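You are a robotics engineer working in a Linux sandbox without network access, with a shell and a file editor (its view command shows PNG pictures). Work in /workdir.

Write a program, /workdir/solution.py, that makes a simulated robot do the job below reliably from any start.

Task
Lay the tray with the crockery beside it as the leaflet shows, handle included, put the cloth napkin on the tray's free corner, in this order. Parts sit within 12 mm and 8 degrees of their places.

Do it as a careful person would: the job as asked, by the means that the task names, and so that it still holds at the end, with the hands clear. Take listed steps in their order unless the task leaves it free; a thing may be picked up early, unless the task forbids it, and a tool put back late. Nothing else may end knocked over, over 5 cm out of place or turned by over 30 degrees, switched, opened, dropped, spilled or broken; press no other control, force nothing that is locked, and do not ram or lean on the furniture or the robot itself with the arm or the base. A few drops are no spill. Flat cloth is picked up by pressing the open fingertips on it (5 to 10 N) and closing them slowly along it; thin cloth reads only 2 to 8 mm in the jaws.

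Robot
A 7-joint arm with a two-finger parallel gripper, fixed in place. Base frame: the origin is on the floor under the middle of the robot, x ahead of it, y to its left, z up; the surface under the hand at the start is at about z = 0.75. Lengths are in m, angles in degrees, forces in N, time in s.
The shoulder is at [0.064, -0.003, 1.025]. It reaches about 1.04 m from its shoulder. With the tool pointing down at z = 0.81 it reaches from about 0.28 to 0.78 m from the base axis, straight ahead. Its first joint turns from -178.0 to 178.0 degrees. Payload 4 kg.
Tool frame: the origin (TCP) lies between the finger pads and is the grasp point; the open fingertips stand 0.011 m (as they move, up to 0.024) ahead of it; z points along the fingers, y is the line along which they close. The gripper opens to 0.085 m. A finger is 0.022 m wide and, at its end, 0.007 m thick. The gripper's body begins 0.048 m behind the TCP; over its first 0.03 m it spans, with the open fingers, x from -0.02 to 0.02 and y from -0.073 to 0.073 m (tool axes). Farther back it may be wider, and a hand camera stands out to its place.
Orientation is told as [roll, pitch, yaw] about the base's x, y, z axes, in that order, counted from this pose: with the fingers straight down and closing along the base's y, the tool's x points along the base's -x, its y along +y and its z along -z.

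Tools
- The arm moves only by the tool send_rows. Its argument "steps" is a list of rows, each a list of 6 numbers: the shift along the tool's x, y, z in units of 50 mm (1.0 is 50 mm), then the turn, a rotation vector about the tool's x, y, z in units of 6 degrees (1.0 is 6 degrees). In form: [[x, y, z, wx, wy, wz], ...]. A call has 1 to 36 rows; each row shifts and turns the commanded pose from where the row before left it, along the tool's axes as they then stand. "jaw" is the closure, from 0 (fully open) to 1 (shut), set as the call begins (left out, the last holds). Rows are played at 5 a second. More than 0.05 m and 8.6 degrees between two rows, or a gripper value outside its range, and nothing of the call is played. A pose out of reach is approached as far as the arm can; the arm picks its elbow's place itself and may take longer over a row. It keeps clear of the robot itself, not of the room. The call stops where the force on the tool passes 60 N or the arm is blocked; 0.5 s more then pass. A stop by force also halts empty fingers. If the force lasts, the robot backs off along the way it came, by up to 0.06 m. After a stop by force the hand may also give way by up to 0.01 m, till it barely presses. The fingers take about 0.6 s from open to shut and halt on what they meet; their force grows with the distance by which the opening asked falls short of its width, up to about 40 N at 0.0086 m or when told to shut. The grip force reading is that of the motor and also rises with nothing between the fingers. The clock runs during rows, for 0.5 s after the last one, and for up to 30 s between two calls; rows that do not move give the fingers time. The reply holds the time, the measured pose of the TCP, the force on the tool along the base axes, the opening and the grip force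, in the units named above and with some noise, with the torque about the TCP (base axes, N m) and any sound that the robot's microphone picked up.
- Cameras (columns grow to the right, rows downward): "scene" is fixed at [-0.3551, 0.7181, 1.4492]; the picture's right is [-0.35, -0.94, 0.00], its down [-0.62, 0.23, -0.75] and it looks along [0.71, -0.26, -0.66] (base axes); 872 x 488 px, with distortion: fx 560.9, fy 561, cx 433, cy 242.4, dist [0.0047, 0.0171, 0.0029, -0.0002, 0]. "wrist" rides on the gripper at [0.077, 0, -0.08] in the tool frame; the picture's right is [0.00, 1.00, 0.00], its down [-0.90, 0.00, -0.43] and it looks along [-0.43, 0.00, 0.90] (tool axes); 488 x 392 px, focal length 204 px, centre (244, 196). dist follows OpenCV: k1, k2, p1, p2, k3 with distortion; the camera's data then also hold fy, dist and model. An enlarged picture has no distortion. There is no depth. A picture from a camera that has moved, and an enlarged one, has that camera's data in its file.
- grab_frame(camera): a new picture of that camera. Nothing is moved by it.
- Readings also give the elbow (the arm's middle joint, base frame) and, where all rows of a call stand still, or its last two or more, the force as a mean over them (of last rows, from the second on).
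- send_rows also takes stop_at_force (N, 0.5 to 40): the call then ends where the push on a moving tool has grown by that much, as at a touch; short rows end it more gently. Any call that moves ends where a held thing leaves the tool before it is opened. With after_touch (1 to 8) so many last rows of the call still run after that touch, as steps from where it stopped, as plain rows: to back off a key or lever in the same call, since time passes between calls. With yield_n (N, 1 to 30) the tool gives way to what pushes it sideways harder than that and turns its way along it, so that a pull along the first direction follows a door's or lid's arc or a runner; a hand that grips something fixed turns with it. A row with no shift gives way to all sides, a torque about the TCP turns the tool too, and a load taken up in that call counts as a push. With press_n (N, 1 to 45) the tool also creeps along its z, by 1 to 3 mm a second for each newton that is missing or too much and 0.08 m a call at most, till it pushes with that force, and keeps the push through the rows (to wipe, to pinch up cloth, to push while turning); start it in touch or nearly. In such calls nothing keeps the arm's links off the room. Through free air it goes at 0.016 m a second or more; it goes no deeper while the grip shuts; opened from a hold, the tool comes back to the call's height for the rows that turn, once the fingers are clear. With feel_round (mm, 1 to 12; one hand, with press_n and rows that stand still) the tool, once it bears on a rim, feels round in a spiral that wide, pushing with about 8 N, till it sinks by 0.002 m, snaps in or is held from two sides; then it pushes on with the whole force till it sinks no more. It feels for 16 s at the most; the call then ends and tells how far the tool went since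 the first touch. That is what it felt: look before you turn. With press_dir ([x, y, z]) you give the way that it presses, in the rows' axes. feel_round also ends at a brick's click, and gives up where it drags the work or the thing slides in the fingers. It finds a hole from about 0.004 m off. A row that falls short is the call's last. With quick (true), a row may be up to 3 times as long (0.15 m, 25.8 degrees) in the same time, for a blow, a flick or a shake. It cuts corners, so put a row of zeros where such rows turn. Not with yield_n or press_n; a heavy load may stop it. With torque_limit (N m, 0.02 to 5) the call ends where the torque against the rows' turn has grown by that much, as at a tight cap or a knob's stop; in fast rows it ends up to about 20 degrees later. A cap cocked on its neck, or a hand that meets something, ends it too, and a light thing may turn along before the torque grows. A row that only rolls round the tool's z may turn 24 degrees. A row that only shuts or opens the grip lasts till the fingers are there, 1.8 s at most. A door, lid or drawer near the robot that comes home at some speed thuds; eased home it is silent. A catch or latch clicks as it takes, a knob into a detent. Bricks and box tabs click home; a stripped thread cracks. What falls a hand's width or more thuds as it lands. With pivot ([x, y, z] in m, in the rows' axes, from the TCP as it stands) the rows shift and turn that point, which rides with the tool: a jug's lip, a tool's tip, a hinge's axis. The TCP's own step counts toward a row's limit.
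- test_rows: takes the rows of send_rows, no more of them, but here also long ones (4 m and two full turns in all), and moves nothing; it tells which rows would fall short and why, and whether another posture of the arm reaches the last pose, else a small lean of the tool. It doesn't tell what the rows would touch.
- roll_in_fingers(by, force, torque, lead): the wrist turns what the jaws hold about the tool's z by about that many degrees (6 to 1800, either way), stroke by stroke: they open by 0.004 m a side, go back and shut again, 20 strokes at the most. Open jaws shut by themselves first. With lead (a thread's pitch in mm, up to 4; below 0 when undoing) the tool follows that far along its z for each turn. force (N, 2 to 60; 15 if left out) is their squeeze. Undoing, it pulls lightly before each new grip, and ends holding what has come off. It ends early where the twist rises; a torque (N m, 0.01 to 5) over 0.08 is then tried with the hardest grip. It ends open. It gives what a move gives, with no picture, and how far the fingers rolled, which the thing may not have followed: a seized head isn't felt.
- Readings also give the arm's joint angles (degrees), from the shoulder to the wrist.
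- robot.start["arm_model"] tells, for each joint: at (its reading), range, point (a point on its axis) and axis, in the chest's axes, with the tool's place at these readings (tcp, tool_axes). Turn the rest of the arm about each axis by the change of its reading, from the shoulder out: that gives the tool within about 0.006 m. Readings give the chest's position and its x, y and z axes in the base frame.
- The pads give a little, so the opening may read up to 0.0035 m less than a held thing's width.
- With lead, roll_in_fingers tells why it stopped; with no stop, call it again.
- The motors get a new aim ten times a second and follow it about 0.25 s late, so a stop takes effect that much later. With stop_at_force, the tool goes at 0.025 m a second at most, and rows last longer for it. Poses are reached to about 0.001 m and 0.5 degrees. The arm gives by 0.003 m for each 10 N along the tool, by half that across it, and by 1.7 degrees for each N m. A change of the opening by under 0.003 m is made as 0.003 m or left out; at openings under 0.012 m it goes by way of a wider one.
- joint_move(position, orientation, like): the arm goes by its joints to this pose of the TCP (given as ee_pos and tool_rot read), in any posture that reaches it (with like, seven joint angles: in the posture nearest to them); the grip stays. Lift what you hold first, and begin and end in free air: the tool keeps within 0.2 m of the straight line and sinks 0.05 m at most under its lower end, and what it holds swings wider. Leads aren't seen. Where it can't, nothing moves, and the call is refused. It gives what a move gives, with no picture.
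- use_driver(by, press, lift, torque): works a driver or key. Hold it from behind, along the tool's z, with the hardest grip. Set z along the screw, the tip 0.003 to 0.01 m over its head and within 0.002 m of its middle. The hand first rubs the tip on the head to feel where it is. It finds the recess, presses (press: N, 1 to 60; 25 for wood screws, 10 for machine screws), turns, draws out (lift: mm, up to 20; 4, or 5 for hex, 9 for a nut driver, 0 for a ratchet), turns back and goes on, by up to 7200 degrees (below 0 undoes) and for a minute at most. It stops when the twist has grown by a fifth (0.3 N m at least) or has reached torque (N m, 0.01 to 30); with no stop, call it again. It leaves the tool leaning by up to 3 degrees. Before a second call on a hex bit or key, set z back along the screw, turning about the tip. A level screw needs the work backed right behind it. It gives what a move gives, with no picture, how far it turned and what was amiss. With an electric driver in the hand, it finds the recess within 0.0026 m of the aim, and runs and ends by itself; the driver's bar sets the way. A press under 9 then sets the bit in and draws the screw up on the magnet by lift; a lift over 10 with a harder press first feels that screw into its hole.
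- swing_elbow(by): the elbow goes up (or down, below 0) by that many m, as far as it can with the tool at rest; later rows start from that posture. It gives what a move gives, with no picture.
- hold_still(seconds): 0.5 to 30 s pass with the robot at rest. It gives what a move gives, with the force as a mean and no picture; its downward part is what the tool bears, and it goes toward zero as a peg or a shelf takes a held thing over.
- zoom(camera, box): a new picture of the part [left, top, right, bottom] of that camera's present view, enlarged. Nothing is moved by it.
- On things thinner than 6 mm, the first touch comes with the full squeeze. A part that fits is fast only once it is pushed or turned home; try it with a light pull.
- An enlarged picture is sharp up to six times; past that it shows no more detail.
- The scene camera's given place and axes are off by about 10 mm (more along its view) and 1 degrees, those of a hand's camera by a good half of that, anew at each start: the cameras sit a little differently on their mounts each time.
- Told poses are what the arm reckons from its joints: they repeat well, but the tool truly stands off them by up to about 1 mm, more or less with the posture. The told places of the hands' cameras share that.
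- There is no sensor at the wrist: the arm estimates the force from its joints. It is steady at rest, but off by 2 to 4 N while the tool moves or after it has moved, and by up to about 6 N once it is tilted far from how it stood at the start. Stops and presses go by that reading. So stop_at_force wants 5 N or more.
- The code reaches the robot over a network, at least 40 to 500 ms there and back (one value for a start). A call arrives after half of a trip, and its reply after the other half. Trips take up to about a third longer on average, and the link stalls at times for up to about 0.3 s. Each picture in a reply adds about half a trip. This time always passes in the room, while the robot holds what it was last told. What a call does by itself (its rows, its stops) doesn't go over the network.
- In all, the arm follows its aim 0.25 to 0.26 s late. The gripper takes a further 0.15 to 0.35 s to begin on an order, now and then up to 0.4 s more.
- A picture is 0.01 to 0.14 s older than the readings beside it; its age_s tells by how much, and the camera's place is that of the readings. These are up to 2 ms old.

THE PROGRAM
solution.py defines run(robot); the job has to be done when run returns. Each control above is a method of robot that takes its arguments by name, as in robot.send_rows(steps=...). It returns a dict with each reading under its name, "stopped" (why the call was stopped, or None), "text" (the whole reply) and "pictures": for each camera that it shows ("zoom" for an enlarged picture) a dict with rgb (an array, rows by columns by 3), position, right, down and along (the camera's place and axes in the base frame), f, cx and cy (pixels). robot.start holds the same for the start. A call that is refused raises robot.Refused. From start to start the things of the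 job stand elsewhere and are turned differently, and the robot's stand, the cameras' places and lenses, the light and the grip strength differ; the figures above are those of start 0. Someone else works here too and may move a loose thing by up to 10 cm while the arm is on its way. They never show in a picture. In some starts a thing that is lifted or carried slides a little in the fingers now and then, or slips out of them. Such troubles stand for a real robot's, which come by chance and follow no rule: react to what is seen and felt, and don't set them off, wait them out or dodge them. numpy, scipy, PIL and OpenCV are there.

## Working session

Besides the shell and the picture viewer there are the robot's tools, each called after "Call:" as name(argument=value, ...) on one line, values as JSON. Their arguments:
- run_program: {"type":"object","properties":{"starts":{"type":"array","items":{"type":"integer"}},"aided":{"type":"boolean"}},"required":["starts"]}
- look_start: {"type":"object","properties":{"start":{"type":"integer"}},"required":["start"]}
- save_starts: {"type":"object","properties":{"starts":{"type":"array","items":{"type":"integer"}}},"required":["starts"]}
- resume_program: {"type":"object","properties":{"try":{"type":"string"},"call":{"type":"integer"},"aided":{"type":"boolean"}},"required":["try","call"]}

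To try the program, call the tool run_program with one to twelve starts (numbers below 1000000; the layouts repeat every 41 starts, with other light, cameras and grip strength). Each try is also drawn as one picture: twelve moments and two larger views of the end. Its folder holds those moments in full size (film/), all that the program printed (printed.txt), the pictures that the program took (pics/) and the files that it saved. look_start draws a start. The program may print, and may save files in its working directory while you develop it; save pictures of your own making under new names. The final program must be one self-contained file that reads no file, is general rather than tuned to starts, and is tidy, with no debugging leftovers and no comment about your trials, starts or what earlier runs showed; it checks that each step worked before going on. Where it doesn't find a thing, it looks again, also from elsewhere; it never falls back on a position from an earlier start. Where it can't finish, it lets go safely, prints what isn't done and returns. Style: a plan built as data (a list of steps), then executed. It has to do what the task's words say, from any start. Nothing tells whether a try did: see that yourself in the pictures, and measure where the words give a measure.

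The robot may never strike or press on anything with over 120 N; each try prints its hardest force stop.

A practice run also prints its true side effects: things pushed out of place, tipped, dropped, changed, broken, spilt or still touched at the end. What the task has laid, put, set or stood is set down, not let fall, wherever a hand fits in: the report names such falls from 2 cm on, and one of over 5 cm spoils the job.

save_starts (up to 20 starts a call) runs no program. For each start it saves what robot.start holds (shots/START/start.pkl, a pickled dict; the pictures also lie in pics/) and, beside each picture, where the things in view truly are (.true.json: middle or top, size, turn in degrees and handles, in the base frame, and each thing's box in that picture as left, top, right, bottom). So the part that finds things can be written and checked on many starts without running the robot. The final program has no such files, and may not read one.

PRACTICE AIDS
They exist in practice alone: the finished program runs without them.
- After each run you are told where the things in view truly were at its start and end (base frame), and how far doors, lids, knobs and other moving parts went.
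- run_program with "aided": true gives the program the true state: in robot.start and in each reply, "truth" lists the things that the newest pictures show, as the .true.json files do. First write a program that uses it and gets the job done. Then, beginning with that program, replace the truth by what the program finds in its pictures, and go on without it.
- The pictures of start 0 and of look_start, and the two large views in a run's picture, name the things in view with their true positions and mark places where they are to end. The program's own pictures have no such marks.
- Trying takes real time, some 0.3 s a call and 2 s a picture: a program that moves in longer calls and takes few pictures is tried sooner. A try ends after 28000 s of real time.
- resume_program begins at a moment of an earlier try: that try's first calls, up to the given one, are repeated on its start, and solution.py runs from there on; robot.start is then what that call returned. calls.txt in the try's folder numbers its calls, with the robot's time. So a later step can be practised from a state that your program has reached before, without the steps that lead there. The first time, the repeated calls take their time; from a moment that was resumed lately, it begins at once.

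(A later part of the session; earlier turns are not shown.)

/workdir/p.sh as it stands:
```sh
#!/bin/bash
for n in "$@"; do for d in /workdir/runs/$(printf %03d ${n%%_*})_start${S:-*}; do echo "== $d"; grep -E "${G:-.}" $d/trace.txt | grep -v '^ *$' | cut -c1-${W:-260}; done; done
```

Call:
run_program(starts=[14,40,8,5,22,31], aided=true)

```text
start 14: the program ran to its end; ended at 252 s after 190 calls; force stops 0; side effects: none; picture: runs/023_start14/film.png
truly, at the start (base frame, m): saucer middle [0.744, 0.294, 0.761], turned -25.0 degrees; coffee cup middle [0.349, 0.636, 0.784], turned 53.0 degrees; steel creamer middle [0.219, 0.573, 0.777], turned -24.0 degrees; small sugar pot middle [0.594, 0.161, 0.778], turned -31.0 degrees; cloth napkin middle [0.473, 0.322, 0.752], its own corners [[0.395, 0.33, 0.751], [0.401, 0.316, 0.753], [0.403, 0.322, 0.753], [0.4, 0.325, 0.755]], 28% lying open; tray's free corner top [0.591, 0.402, 0.754], turned -44.0 degrees
truly, at the end (base frame, m): saucer middle [0.488, 0.613, 0.765], turned 49.0 degrees; coffee cup middle [0.502, 0.609, 0.796], turned -17.0 degrees; steel creamer middle [0.657, 0.437, 0.771], turned 14.0 degrees; small sugar pot middle [0.594, 0.161, 0.778], turned -31.0 degrees; cloth napkin middle [0.488, 0.281, 0.752], its own corners [[0.453, 0.352, 0.751], [0.445, 0.339, 0.753], [0.45, 0.34, 0.753], [0.452, 0.344, 0.755]], 28% lying open; tray's free corner top [0.628, 0.579, 0.754], turned 0.0 degrees; wooden tray middle [0.546, 0.612, 0.757], turned 0.0 degrees; stepped side middle [0.783, 0.235, 0.495], turned -45.0 degrees; stepped side middle [0.815, 0.203, 0.495], turned -45.0 degrees
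Stopped: the creamer was not found standing on the table or the tray.
Not done: lay creamer; lay sugar pot; check saucer, cup, creamer, sugar pot; lay napkin; check saucer, cup, creamer, sugar pot; withdraw hand

start 40: the program ran to its end; ended at 337 s after 203 calls; force stops 0; side effects: none; picture: runs/023_start40/film.png
truly, at the start (base frame, m): saucer middle [0.583, 0.356, 0.761], turned -37.0 degrees; coffee cup middle [0.242, 0.781, 0.784], turned 144.0 degrees; steel creamer middle [0.147, 0.686, 0.777], turned -32.0 degrees; small sugar pot middle [0.449, 0.287, 0.778], turned -37.0 degrees; cloth napkin middle [0.367, 0.428, 0.752], its own corners [[0.289, 0.436, 0.751], [0.295, 0.422, 0.753], [0.297, 0.428, 0.753], [0.294, 0.431, 0.755]], 28% lying open; tray's free corner top [0.485, 0.508, 0.754], turned -44.0 degrees; wooden tray middle [0.449, 0.589, 0.757], turned -44.0 degrees
truly, at the end (base frame, m): saucer middle [0.411, 0.627, 0.765], turned -22.0 degrees; coffee cup middle [0.416, 0.614, 0.796], turned -65.0 degrees; steel creamer middle [0.54, 0.599, 0.781], turned -45.0 degrees; small sugar pot middle [0.578, 0.562, 0.782], turned -38.0 degrees; cloth napkin middle [0.488, 0.508, 0.758], its own corners [[0.41, 0.51, 0.755], [0.418, 0.499, 0.76], [0.42, 0.505, 0.761], [0.419, 0.51, 0.762]], 27% lying open; tray's free corner top [0.485, 0.508, 0.754], turned -44.0 degrees; wooden tray middle [0.45, 0.589, 0.757], turned -44.0 degrees
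The tray is laid and the napkin lies on its free corner.

start 8: the program ran to its end; ended at 254 s after 144 calls; force stops 0; side effects: none; picture: runs/023_start8/film.png
truly, at the start (base frame, m): saucer middle [0.551, 0.384, 0.761], turned -46.0 degrees; coffee cup middle [0.118, 0.733, 0.784], turned 175.0 degrees; steel creamer middle [0.014, 0.645, 0.777], turned -42.0 degrees; small sugar pot middle [0.363, 0.243, 0.778], turned -69.0 degrees; cloth napkin middle [0.261, 0.393, 0.752], its own corners [[0.183, 0.401, 0.751], [0.189, 0.387, 0.753], [0.191, 0.392, 0.753], [0.188, 0.396, 0.755]], 28% lying open; tray's free corner top [0.379, 0.472, 0.754], turned -44.0 degrees
truly, at the end (base frame, m): saucer middle [0.306, 0.593, 0.765], turned -45.0 degrees; coffee cup middle [0.311, 0.581, 0.796], turned -66.0 degrees; steel creamer middle [0.434, 0.564, 0.781], turned -41.0 degrees; small sugar pot middle [0.472, 0.527, 0.782], turned -54.0 degrees; cloth napkin middle [0.383, 0.472, 0.757], its own corners [[0.305, 0.478, 0.756], [0.313, 0.465, 0.758], [0.313, 0.467, 0.758], [0.311, 0.472, 0.76]], 27% lying open; tray's free corner top [0.379, 0.472, 0.754], turned -44.0 degrees; wooden tray middle [0.343, 0.554, 0.757], turned -44.0 degrees
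The tray is laid and the napkin lies on its free corner.

start 5: the program ran to its end; ended at 228 s after 144 calls; force stops 0; side effects: none; picture: runs/023_start5/film.png
truly, at the start (base frame, m): saucer middle [0.656, 0.21, 0.761], turned 138.0 degrees; coffee cup middle [0.316, 0.595, 0.784], turned -128.0 degrees; steel creamer middle [0.181, 0.54, 0.777], turned -30.0 degrees; small sugar pot middle [0.557, 0.13, 0.778], turned -28.0 degrees; cloth napkin middle [0.438, 0.287, 0.752], its own corners [[0.359, 0.295, 0.751], [0.366, 0.281, 0.753], [0.367, 0.286, 0.753], [0.365, 0.29, 0.755]], 28% lying open; tray's free corner top [0.556, 0.366, 0.754], turned -44.0 degrees; wooden tray middle [0.52, 0.448, 0.757], turned -44.0 degrees
truly, at the end (base frame, m): saucer middle [0.483, 0.486, 0.765], turned 168.0 degrees; coffee cup middle [0.49, 0.475, 0.796], turned -65.0 degrees; steel creamer middle [0.609, 0.458, 0.781], turned -46.0 degrees; small sugar pot middle [0.65, 0.42, 0.782], turned -28.0 degrees; cloth napkin middle [0.557, 0.363, 0.758], its own corners [[0.48, 0.363, 0.755], [0.489, 0.354, 0.77], [0.491, 0.36, 0.769], [0.488, 0.365, 0.771]], 27% lying open; tray's free corner top [0.556, 0.366, 0.754], turned -44.0 degrees; wooden tray middle [0.52, 0.448, 0.757], turned -44.0 degrees
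The tray is laid and the napkin lies on its free corner.

start 22: the program ran to its end; ended at 286 s after 180 calls; force stops 0; side effects: none; picture: runs/023_start22/film.png
truly, at the start (base frame, m): saucer middle [0.733, -0.168, 0.761], turned -84.0 degrees; coffee cup middle [0.726, 0.374, 0.784], turned 83.0 degrees; steel creamer middle [0.568, 0.433, 0.777], turned -122.0 degrees; small sugar pot middle [0.554, -0.146, 0.778], turned -107.0 degrees; cloth napkin middle [0.562, 0.043, 0.752], its own corners [[0.513, 0.104, 0.751], [0.507, 0.09, 0.753], [0.512, 0.092, 0.753], [0.513, 0.097, 0.755]], 28% lying open; tray's free corner top [0.702, 0.016, 0.754], turned -89.0 degrees
truly, at the end (base frame, m): saucer middle [0.735, 0.155, 0.765], turned -70.0 degrees; coffee cup middle [0.73, 0.141, 0.796], turned -111.0 degrees; steel creamer middle [0.804, 0.042, 0.781], turned -90.0 degrees; small sugar pot middle [0.804, -0.011, 0.782], turned -108.0 degrees; cloth napkin middle [0.702, 0.013, 0.758], its own corners [[0.648, 0.071, 0.755], [0.646, 0.058, 0.758], [0.653, 0.061, 0.759], [0.656, 0.064, 0.76]], 26% lying open; tray's free corner top [0.702, 0.016, 0.754], turned -89.0 degrees; wooden tray middle [0.735, 0.098, 0.757], turned -89.0 degrees
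The tray is laid and the napkin lies on its free corner.

start 31: the program ran to its end; ended at 316 s after 175 calls; force stops 0; side effects: none; picture: runs/023_start31/film.png
truly, at the start (base frame, m): saucer middle [0.684, 0.313, 0.761], turned -49.0 degrees; coffee cup middle [0.35, 0.63, 0.784], turned -137.0 degrees; steel creamer middle [0.205, 0.604, 0.777], turned -58.0 degrees; small sugar pot middle [0.542, 0.237, 0.778], turned -18.0 degrees; cloth napkin middle [0.438, 0.358, 0.752], its own corners [[0.359, 0.366, 0.751], [0.366, 0.351, 0.753], [0.367, 0.357, 0.753], [0.365, 0.361, 0.755]], 28% lying open; tray's free corner top [0.555, 0.437, 0.754], turned -44.0 degrees
truly, at the end (base frame, m): saucer middle [0.483, 0.558, 0.765], turned -19.0 degrees; coffee cup middle [0.489, 0.546, 0.796], turned -65.0 degrees; steel creamer middle [0.61, 0.528, 0.781], turned -45.0 degrees; small sugar pot middle [0.648, 0.49, 0.782], turned -17.0 degrees; cloth napkin middle [0.558, 0.438, 0.758], its own corners [[0.482, 0.438, 0.755], [0.488, 0.429, 0.76], [0.49, 0.437, 0.761], [0.49, 0.443, 0.762]], 27% lying open; tray's free corner top [0.556, 0.437, 0.754], turned -44.0 degrees; wooden tray middle [0.52, 0.519, 0.757], turned -44.0 degrees
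The tray is laid and the napkin lies on its free corner.
```

```bash
cd /workdir; S=14 W=200 G="." ./p.sh 23 | grep -v -E "^MEASURE ok|true (corner)" | sed -E 's/np\.//g' | awk '/^FIND saucer/{f=1} f' | head -110 | cut -c1-175
```

```text
FIND saucer [0.7434, 0.2944, 0.75] -44.2 err 0.7 mm 0.0 deg off 323.0 mm 0.0 deg tray [0.5562, 0.4827, 0.75] -44.2 err 0.4 mm -0.2 deg
24 approach saucer t=42 n=10 [0.7446, 0.1877, 0.8923] F [0.3, 1.9, 2.8] w 0.0199 g 0.0 q [-9, 69, -12, 41, -44, 79, 17]  
25 approach saucer t=43 n=5 [0.7433, 0.1879, 0.7948] F [1.8, 0.7, -0.1] w 0.0199 g 0.1 q [-9, 78, -13, 40, -44, 75, 23]  
STILL_THERE ('saucer', True)
27 pick saucer t=46 n=6 [0.7424, 0.2114, 0.7788] F [2.3, 0.6, 0.9] w 0.0199 g 0.1 q [-8, 79, -13, 41, -45, 72, 23]  
28 pick saucer t=47 n=4 [0.7433, 0.2122, 0.7821] F [1.8, 2.3, 0.9] w 0.0065 g 36.4 q [-8, 79, -13, 41, -45, 72, 24]  
PICK ('saucer', True, 'lean', [0.0, 56.0, 0.0], 'cost 0.0')
29 carry saucer t=49 n=6 [0.7429, 0.2121, 0.8393] F [1.2, 1.5, -2.8] w 0.0043 g 34.2 q [-7, 73, -13, 42, -44, 74, 19]  
     true saucer [0.744, 0.295, 0.763] -> [0.743, 0.291, 0.806] yaw -25.0 -> -24.0 tilt 14 @ carry saucer
30 carry saucer t=54 n=20 [0.5558, 0.4517, 0.8415] F [2.6, 1.7, -2.8] w 0.0043 g 34.7 q [13, 70, -17, 51, -40, 74, 25]  
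     true saucer [0.743, 0.291, 0.806] -> [0.515, 0.522, 0.807] yaw -24.0 -> 4.0 tilt 14 @ carry saucer
31 set_down saucer t=57 n=12 [0.5579, 0.4515, 0.7892] F [3.3, 0.4, 3.8] w 0.0056 g 35.2 q [13, 77, -18, 47, -40, 73, 28]  
     true saucer [0.515, 0.522, 0.807] -> [0.515, 0.525, 0.767] yaw 4.0 -> 4.0 tilt 4 @ set_down saucer
32 let_go saucer t=59 n=4 [0.5579, 0.4518, 0.789] F [0.9, 1.8, 1.2] w 0.0199 g 0.0 q [13, 77, -18, 48, -40, 73, 28]  
     true saucer [0.515, 0.525, 0.767] -> [0.515, 0.524, 0.765] yaw 4.0 -> 4.0 tilt 0 @ let_go saucer
33 let_go saucer t=61 n=4 [0.5688, 0.4298, 0.802] F [1.2, 2.3, -0.3] w 0.0199 g 0.0 q [12, 75, -17, 47, -39, 75, 27]  
CARRY ('saucer', True_, 'turn 30', 'lift 0.062')
34 find saucer t=62 n=3 [0.5683, 0.4302, 0.8899] F [2.2, 1.3, 0.7] w 0.0199 g 0.0 q [11, 67, -18, 48, -39, 80, 21]  
35 find saucer t=65 n=10 [0.4739, 0.4731, 0.9704] F [0.4, 0.7, 0.8] w 0.0852 g 0.0 q [50, 41, 3, 60, -2, 69, 1]  
WATCH tra:0 lea:13 sau:1 cup:1 cre:1 sug:0 nap:1
FIND saucer [0.5143, 0.5242, 0.754] -44.2 err 0.8 mm 0.0 deg off 1.6 mm 0.0 deg tray [0.5562, 0.4827, 0.75] -44.2 err 0.4 mm -0.2 deg
38 find cup t=68 n=6 [0.3115, 0.5653, 0.9713] F [0.6, 1.0, 0.7] w 0.0852 g 0.1 q [64, 40, -2, 62, 1, 69, 0]  
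WATCH tra:0 lea:13 sau:1 cup:1 cre:1 sug:0 nap:1
FIND cup [0.3394, 0.6243, 0.75] 52.8 err 0.9 mm -0.2 deg off 201.5 mm -117.0 deg tray [0.5562, 0.4827, 0.75] -44.2 err 0.4 mm -0.2 deg
42 approach cup t=74 n=16 [0.3476, 0.5699, 0.8896] F [-0.6, 0.8, 2.2] w 0.0319 g 0.1 q [47, 51, -30, 63, 21, 64, 113]  
43 approach cup t=75 n=2 [0.3465, 0.5696, 0.8655] F [0.2, 1.0, 2.2] w 0.0319 g 0.0 q [47, 52, -30, 65, 22, 61, 112]  
STILL_THERE ('cup', True)
45 pick cup t=78 n=9 [0.3457, 0.5761, 0.8203] F [0.9, 1.2, 2.0] w 0.0319 g 0.0 q [48, 56, -29, 66, 23, 56, 111]  
46 pick cup t=79 n=4 [0.3461, 0.5758, 0.8204] F [0.9, 1.3, 2.4] w 0.0067 g 36.8 q [48, 56, -29, 66, 23, 56, 111]  
PICK ('cup', True, 'lean', [-1.0, 8.0, 0.0], 'cost 0.1')
47 carry cup t=81 n=5 [0.3463, 0.576, 0.8675] F [0.5, 1.2, -2.6] w 0.0067 g 36.5 q [47, 53, -30, 63, 22, 62, 112]  
     true cup [0.349, 0.636, 0.784] -> [0.348, 0.637, 0.827] yaw 53.0 -> 55.0 tilt 1 @ carry cup
48 carry cup t=87 n=28 [0.468, 0.54, 0.8658] F [-2.1, 0.7, -1.9] w 0.0067 g 36.9 q [57, 58, 2, 44, 6, 74, 13]  
     true cup [0.348, 0.637, 0.827] -> [0.522, 0.511, 0.826] yaw 55.0 -> -62.0 tilt 1 @ carry cup
49 set_down cup t=90 n=10 [0.4682, 0.5405, 0.8364] F [-1.4, 1.3, -0.6] w 0.0067 g 36.8 q [56, 60, 1, 46, 6, 71, 12] STOP stopped in row 10: the force on the tool changed by as
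     true cup [0.522, 0.511, 0.826] -> [0.522, 0.511, 0.796] yaw -62.0 -> -63.0 tilt 0 @ set_down cup
50 set_down cup t=92 n=2 [0.4677, 0.5408, 0.8362] F [0.6, 1.6, -0.5] w 0.0067 g 36.8 q [57, 59, 1, 47, 6, 70, 12] STOP stopped in row 2: the force on the tool changed by as mu
51 let_go cup t=94 n=4 [0.4678, 0.5408, 0.8363] F [0.5, 0.8, 1.6] w 0.0324 g 0.0 q [57, 59, 1, 47, 6, 70, 12]  
52 let_go cup t=95 n=5 [0.4625, 0.5422, 0.8797] F [1.0, 0.4, 0.3] w 0.0324 g 0.2 q [57, 57, 1, 44, 6, 76, 13]  
CARRY ('cup', True_, 'turn -117', 'lift 0.046')
53 find cup t=96 n=1 [0.4622, 0.5422, 0.8902] F [-0.2, 2.2, -0.6] w 0.0324 g 0.1 q [57, 57, 1, 43, 6, 77, 13]  
54 find cup t=98 n=4 [0.4717, 0.475, 0.9705] F [1.5, 3.8, -0.8] w 0.0852 g 0.1 q [49, 41, 1, 60, -1, 70, 1]  
WATCH tra:0 lea:13 sau:1 cup:1 cre:1 sug:0 nap:1
FIND cup [0.5144, 0.5247, 0.761] -62.0 err 1.2 mm 0.0 deg off 0.5 mm -2.2 deg tray [0.5562, 0.4827, 0.75] -44.2 err 0.4 mm -0.2 deg
57 find creamer t=101 n=8 [0.2012, 0.5085, 0.9106] F [-0.2, 1.9, 1.9] w 0.0852 g 0.0 q [70, 31, -6, 90, 5, 50, -3]  
WATCH tra:0 lea:13 sau:1 cup:1 cre:1 sug:0 nap:1
FIND creamer [0.2188, 0.5727, 0.75] 156.0 err 0.4 mm 0.0 deg off 433.0 mm -20.2 deg tray [0.5562, 0.4827, 0.75] -44.2 err 0.4 mm -0.2 deg
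61 approach creamer t=105 n=6 [0.2038, 0.557, 0.8899] F [0.6, 0.2, 1.5] w 0.0643 g 0.0 q [87, 35, 10, 91, 6, 39, -39]  
62 approach creamer t=106 n=3 [0.203, 0.5568, 0.8467] F [-0.8, 0.8, 1.8] w 0.0643 g 0.0 q [87, 38, 10, 94, 7, 32, -40]  
STILL_THERE ('creamer', True)
64 pick creamer t=110 n=12 [0.216, 0.5701, 0.79] F [-0.3, 1.9, 0.9] w 0.0643 g 0.0 q [86, 45, 10, 93, 6, 26, -40]  
65 pick creamer t=112 n=4 [0.216, 0.5701, 0.7896] F [-0.1, 1.9, 0.6] w 0.0415 g 37.1 q [86, 45, 10, 93, 6, 26, -40]  
PICK ('creamer', True, 'lean', [13.0, 13.0, 0.0], 'cost 1.0')
66 carry creamer t=113 n=3 [0.2161, 0.5701, 0.8187] F [-1.5, 1.9, 0.5] w 0.0415 g 37.0 q [85, 43, 9, 91, 6, 31, -39]  
     true creamer [0.219, 0.573, 0.777] -> [0.219, 0.573, 0.806] yaw -24.0 -> -25.0 tilt 0 @ carry creamer
67 carry creamer t=121 n=36 [0.6262, 0.4445, 0.8214] F [-1.0, -1.9, 4.4] w 0.0389 g 36.6 q [40, 55, 2, 61, 3, 45, -15]  
     true saucer [0.515, 0.524, 0.765] -> [0.505, 0.595, 0.765] yaw 4.0 -> 37.0 tilt 0 @ carry creamer
     true cup [0.522, 0.511, 0.796] -> [0.518, 0.589, 0.796] yaw -62.0 -> -29.0 tilt 0 @ carry creamer
     true creamer [0.219, 0.573, 0.806] -> [0.62, 0.441, 0.782] yaw -25.0 -> -52.0 tilt 23 @ carry creamer
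     true napkin [0.473, 0.322, 0.752] -> [0.488, 0.281, 0.752] yaw None -> None tilt None @ carry creamer
     true tray [0.556, 0.483, 0.757] -> [0.561, 0.583, 0.757] yaw -44.0 -> -11.0 tilt 0 @ carry creamer
     true leaflet [0.693, 0.672, 0.883] -> [0.735, 0.757, 0.883] yaw -46.0 -> -34.0 tilt 0 @ carry creamer
68 carry creamer t=123 n=3 [0.6432, 0.4889, 0.8212] F [-1.3, -3.0, 4.5] w 0.0389 g 36.5 q [43, 62, 3, 46, 3, 53, -19]  
     true saucer [0.505, 0.595, 0.765] -> [0.488, 0.613, 0.765] yaw 37.0 -> 49.0 tilt 0 @ carry creamer
     true cup [0.518, 0.589, 0.796] -> [0.502, 0.609, 0.796] yaw -29.0 -> -17.0 tilt 0 @ carry creamer
     true creamer [0.62, 0.441, 0.782] -> [0.635, 0.485, 0.783] yaw -52.0 -> -54.0 tilt 30 @ carry creamer
     true tray [0.561, 0.583, 0.757] -> [0.546, 0.612, 0.757] yaw -11.0 -> 0.0 tilt 0 @ carry creamer
     true leaflet [0.735, 0.757, 0.883] -> [0.749, 0.786, 0.883] yaw -34.0 -> -33.0 tilt 0 @ carry creamer
69 set_down creamer t=124 n=8 [0.6449, 0.4893, 0.8211] F [1.1, 0.7, 1.0] w 0.0389 g 36.3 q [43, 62, 3, 47, 3, 53, -18] STOP stopped in row 3: the force on the tool changed by 
70 set_down creamer t=126 n=8 [0.6452, 0.4902, 0.8208] F [-0.5, 1.3, 1.6] w 0.0389 g 36.4 q [43, 62, 3, 46, 3, 53, -18] STOP stopped in row 4: the force on the tool changed by
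     true creamer [0.636, 0.485, 0.783] -> [0.636, 0.486, 0.783] yaw -54.0 -> -55.0 tilt 35 @ set_down creamer
71 let_go creamer t=128 n=4 [0.6441, 0.4895, 0.8207] F [-1.3, 0.6, 0.5] w 0.0636 g 0.0 q [43, 62, 3, 47, 3, 53, -19]  
     true creamer [0.636, 0.486, 0.783] -> [0.606, 0.477, 0.777] yaw -55.0 -> -58.0 tilt 0 @ let_go creamer
72 let_go creamer t=129 n=6 [0.6272, 0.4817, 0.8772] F [0.7, 1.3, 0.9] w 0.0636 g 0.1 q [43, 56, 3, 50, 3, 56, -19]  
CARRY ('creamer', True_, 'turn -20', 'lift 0.028')
73 find creamer t=130 n=1 [0.6277, 0.4814, 0.8904] F [0.6, 1.1, 1.0] w 0.0636 g 0.0 q [43, 55, 3, 48, 3, 58, -18]  
74 find creamer t=132 n=4 [0.5941, 0.4516, 0.9102] F [0.3, 1.0, 0.0] w 0.0852 g 0.0 q [39, 55, -3, 43, 2, 72, 0]  
WATCH tra:130 lea:126 sau:93 cup:92 cre:42 sug:0 nap:45
76 find creamer t=134 n=2 [0.5569, 0.4359, 0.9102] F [0.1, 3.2, 0.9] w 0.0852 g 0.0 q [39, 48, -3, 57, 3, 66, -1]  
WATCH tra:130 lea:126 sau:93 cup:92 cre:42 sug:0 nap:45
FIND creamer [0.605, 0.4765, 0.754] 122.8 err 1.1 mm 0.8 deg off 42.8 mm 13.0 deg tray [0.5562, 0.4827, 0.75] -44.2 err 129.7 mm -44.2 deg
79 look_round creamer t=136 n=2 [0.5567, 0.4331, 0.9405] F [-0.5, 1.5, 1.1] w 0.0852 g 0.0 q [39, 47, -3, 54, 2, 70, -1]  
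WATCH tra:130 lea:126 sau:93 cup:92 cre:1 sug:0 nap:3
82 look_round creamer t=138 n=2 [0.59, 0.3911, 0.9401] F [0.2, 1.3, 0.1] w 0.0852 g 0.1 q [35, 47, -2, 54, 2, 70, 0]  
WATCH tra:130 lea:126 sau:93 cup:92 cre:1 sug:0 nap:3
85 look_round creamer t=140 n=4 [0.523, 0.476, 0.9397] F [-0.1, 1.3, 0.5] w 0.0852 g 0.1 q [44, 48, -4, 52, 3, 71, -1]  
WATCH tra:130 lea:126 sau:93 cup:92 cre:1 sug:0 nap:3
LOOK_ROUND creamer [0.6054, 0.4763, 0.754] 122.3 err 0.9 mm 0.3 deg lean [0.0, 0.0, 0.0]
89 approach creamer t=144 n=10 [0.5833, 0.4829, 0.8899] F [0.1, 1.5, 0.7] w 0.0643 g 0.0 q [54, 58, 15, 43, 2, 70, -62]  
90 approach creamer t=145 n=2 [0.5833, 0.4819, 0.8509] F [-0.3, 1.0, 2.5] w 0.0643 g 0.0 q [54, 60, 15, 47, 2, 65, -63]  
STILL_THERE ('creamer', True)
92 pick creamer t=149 n=12 [0.6018, 0.4773, 0.7942] F [-0.1, 2.0, 2.1] w 0.0643 g 0.1 q [53, 65, 15, 46, 2, 60, -63]  
93 pick creamer t=151 n=4 [0.602, 0.4773, 0.794] F [-0.1, 1.9, 2.1] w 0.0413 g 36.3 q [53, 65, 15, 46, 2, 60, -63]  
PICK ('creamer', True, 'lean', [17.0, -5.0, 0.0], 'cost 1.3')
94 carry creamer t=152 n=3 [0.6014, 0.4771, 0.8179] F [1.2, 0.9, 0.9] w 0.0413 g 36.3 q [53, 63, 15, 46, 2, 62, -63]  
     true creamer [0.606, 0.476, 0.777] -> [0.605, 0.476, 0.801] yaw -58.0 -> -58.0 tilt 0 @ carry creamer
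95 carry creamer t=154 n=4 [0.6406, 0.4931, 0.8185] F [-0.2, 2.1, 0.4] w 0.0413 g 36.2 q [48, 67, 11, 36, 2, 63, -47]  
     true creamer [0.605, 0.476, 0.801] -> [0.644, 0.493, 0.801] yaw -58.0 -> -44.0 tilt 0 @ carry creamer
96 set_down creamer t=156 n=7 [0.6411, 0.4938, 0.8093] F [-0.6, 1.7, 3.0] w 0.0413 g 36.1 q [48, 67, 11, 37, 2, 63, -47] STOP stopped in row 5: the force on the tool changed b
     true creamer [0.644, 0.493, 0.801] -> [0.645, 0.494, 0.792] yaw -44.0 -> -44.0 tilt 0 @ set_down creamer
97 set_down creamer t=157 n=5 [0.6409, 0.4942, 0.8094] F [-1.2, 1.7, 2.8] w 0.0413 g 36.5 q [48, 68, 11, 36, 3, 63, -47] STOP stopped in row 4: the force on the tool changed b
98 let_go creamer t=159 n=4 [0.6411, 0.4931, 0.8091] F [-0.2, 0.5, 1.5] w 0.0643 g 0.3 q [48, 68, 11, 36, 3, 63, -47]  
     true creamer [0.645, 0.494, 0.792] -> [0.645, 0.486, 0.789] yaw -44.0 -> -44.0 tilt 15 @ let_go creamer
99 let_go creamer t=161 n=6 [0.6219, 0.494, 0.8659] F [0.4, 0.9, 0.7] w 0.064 g 0.1 q [50, 62, 11, 38, 3, 67, -48]  
     true creamer [0.645, 0.486, 0.789] -> [0.657, 0.437, 0.771] yaw -44.0 -> 14.0 tilt 92 @ let_go creamer
CARRY ('creamer', True_, 'turn 14', 'lift 0.024')
100 find creamer t=162 n=1 [0.6219, 0.4936, 0.8897] F [0.3, 2.9, 1.0] w 0.064 g 0.1 q [49, 61, 11, 35, 3, 70, -47]  
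101 find creamer t=164 n=8 [0.5944, 0.451, 0.9105] F [0.4, 1.1, 0.2] w 0.0852 g 0.0 q [39, 55, -3, 44, 2, 72, -1]  
WATCH tra:130 lea:126 sau:93 cup:92 cre:57 sug:0 nap:3
103 find creamer t=166 n=2 [0.603, 0.41, 0.9092] F [1.3, 0.7, -0.6] w 0.0852 g 0.0 q [35, 52, -2, 50, 2, 69, 0]  
```

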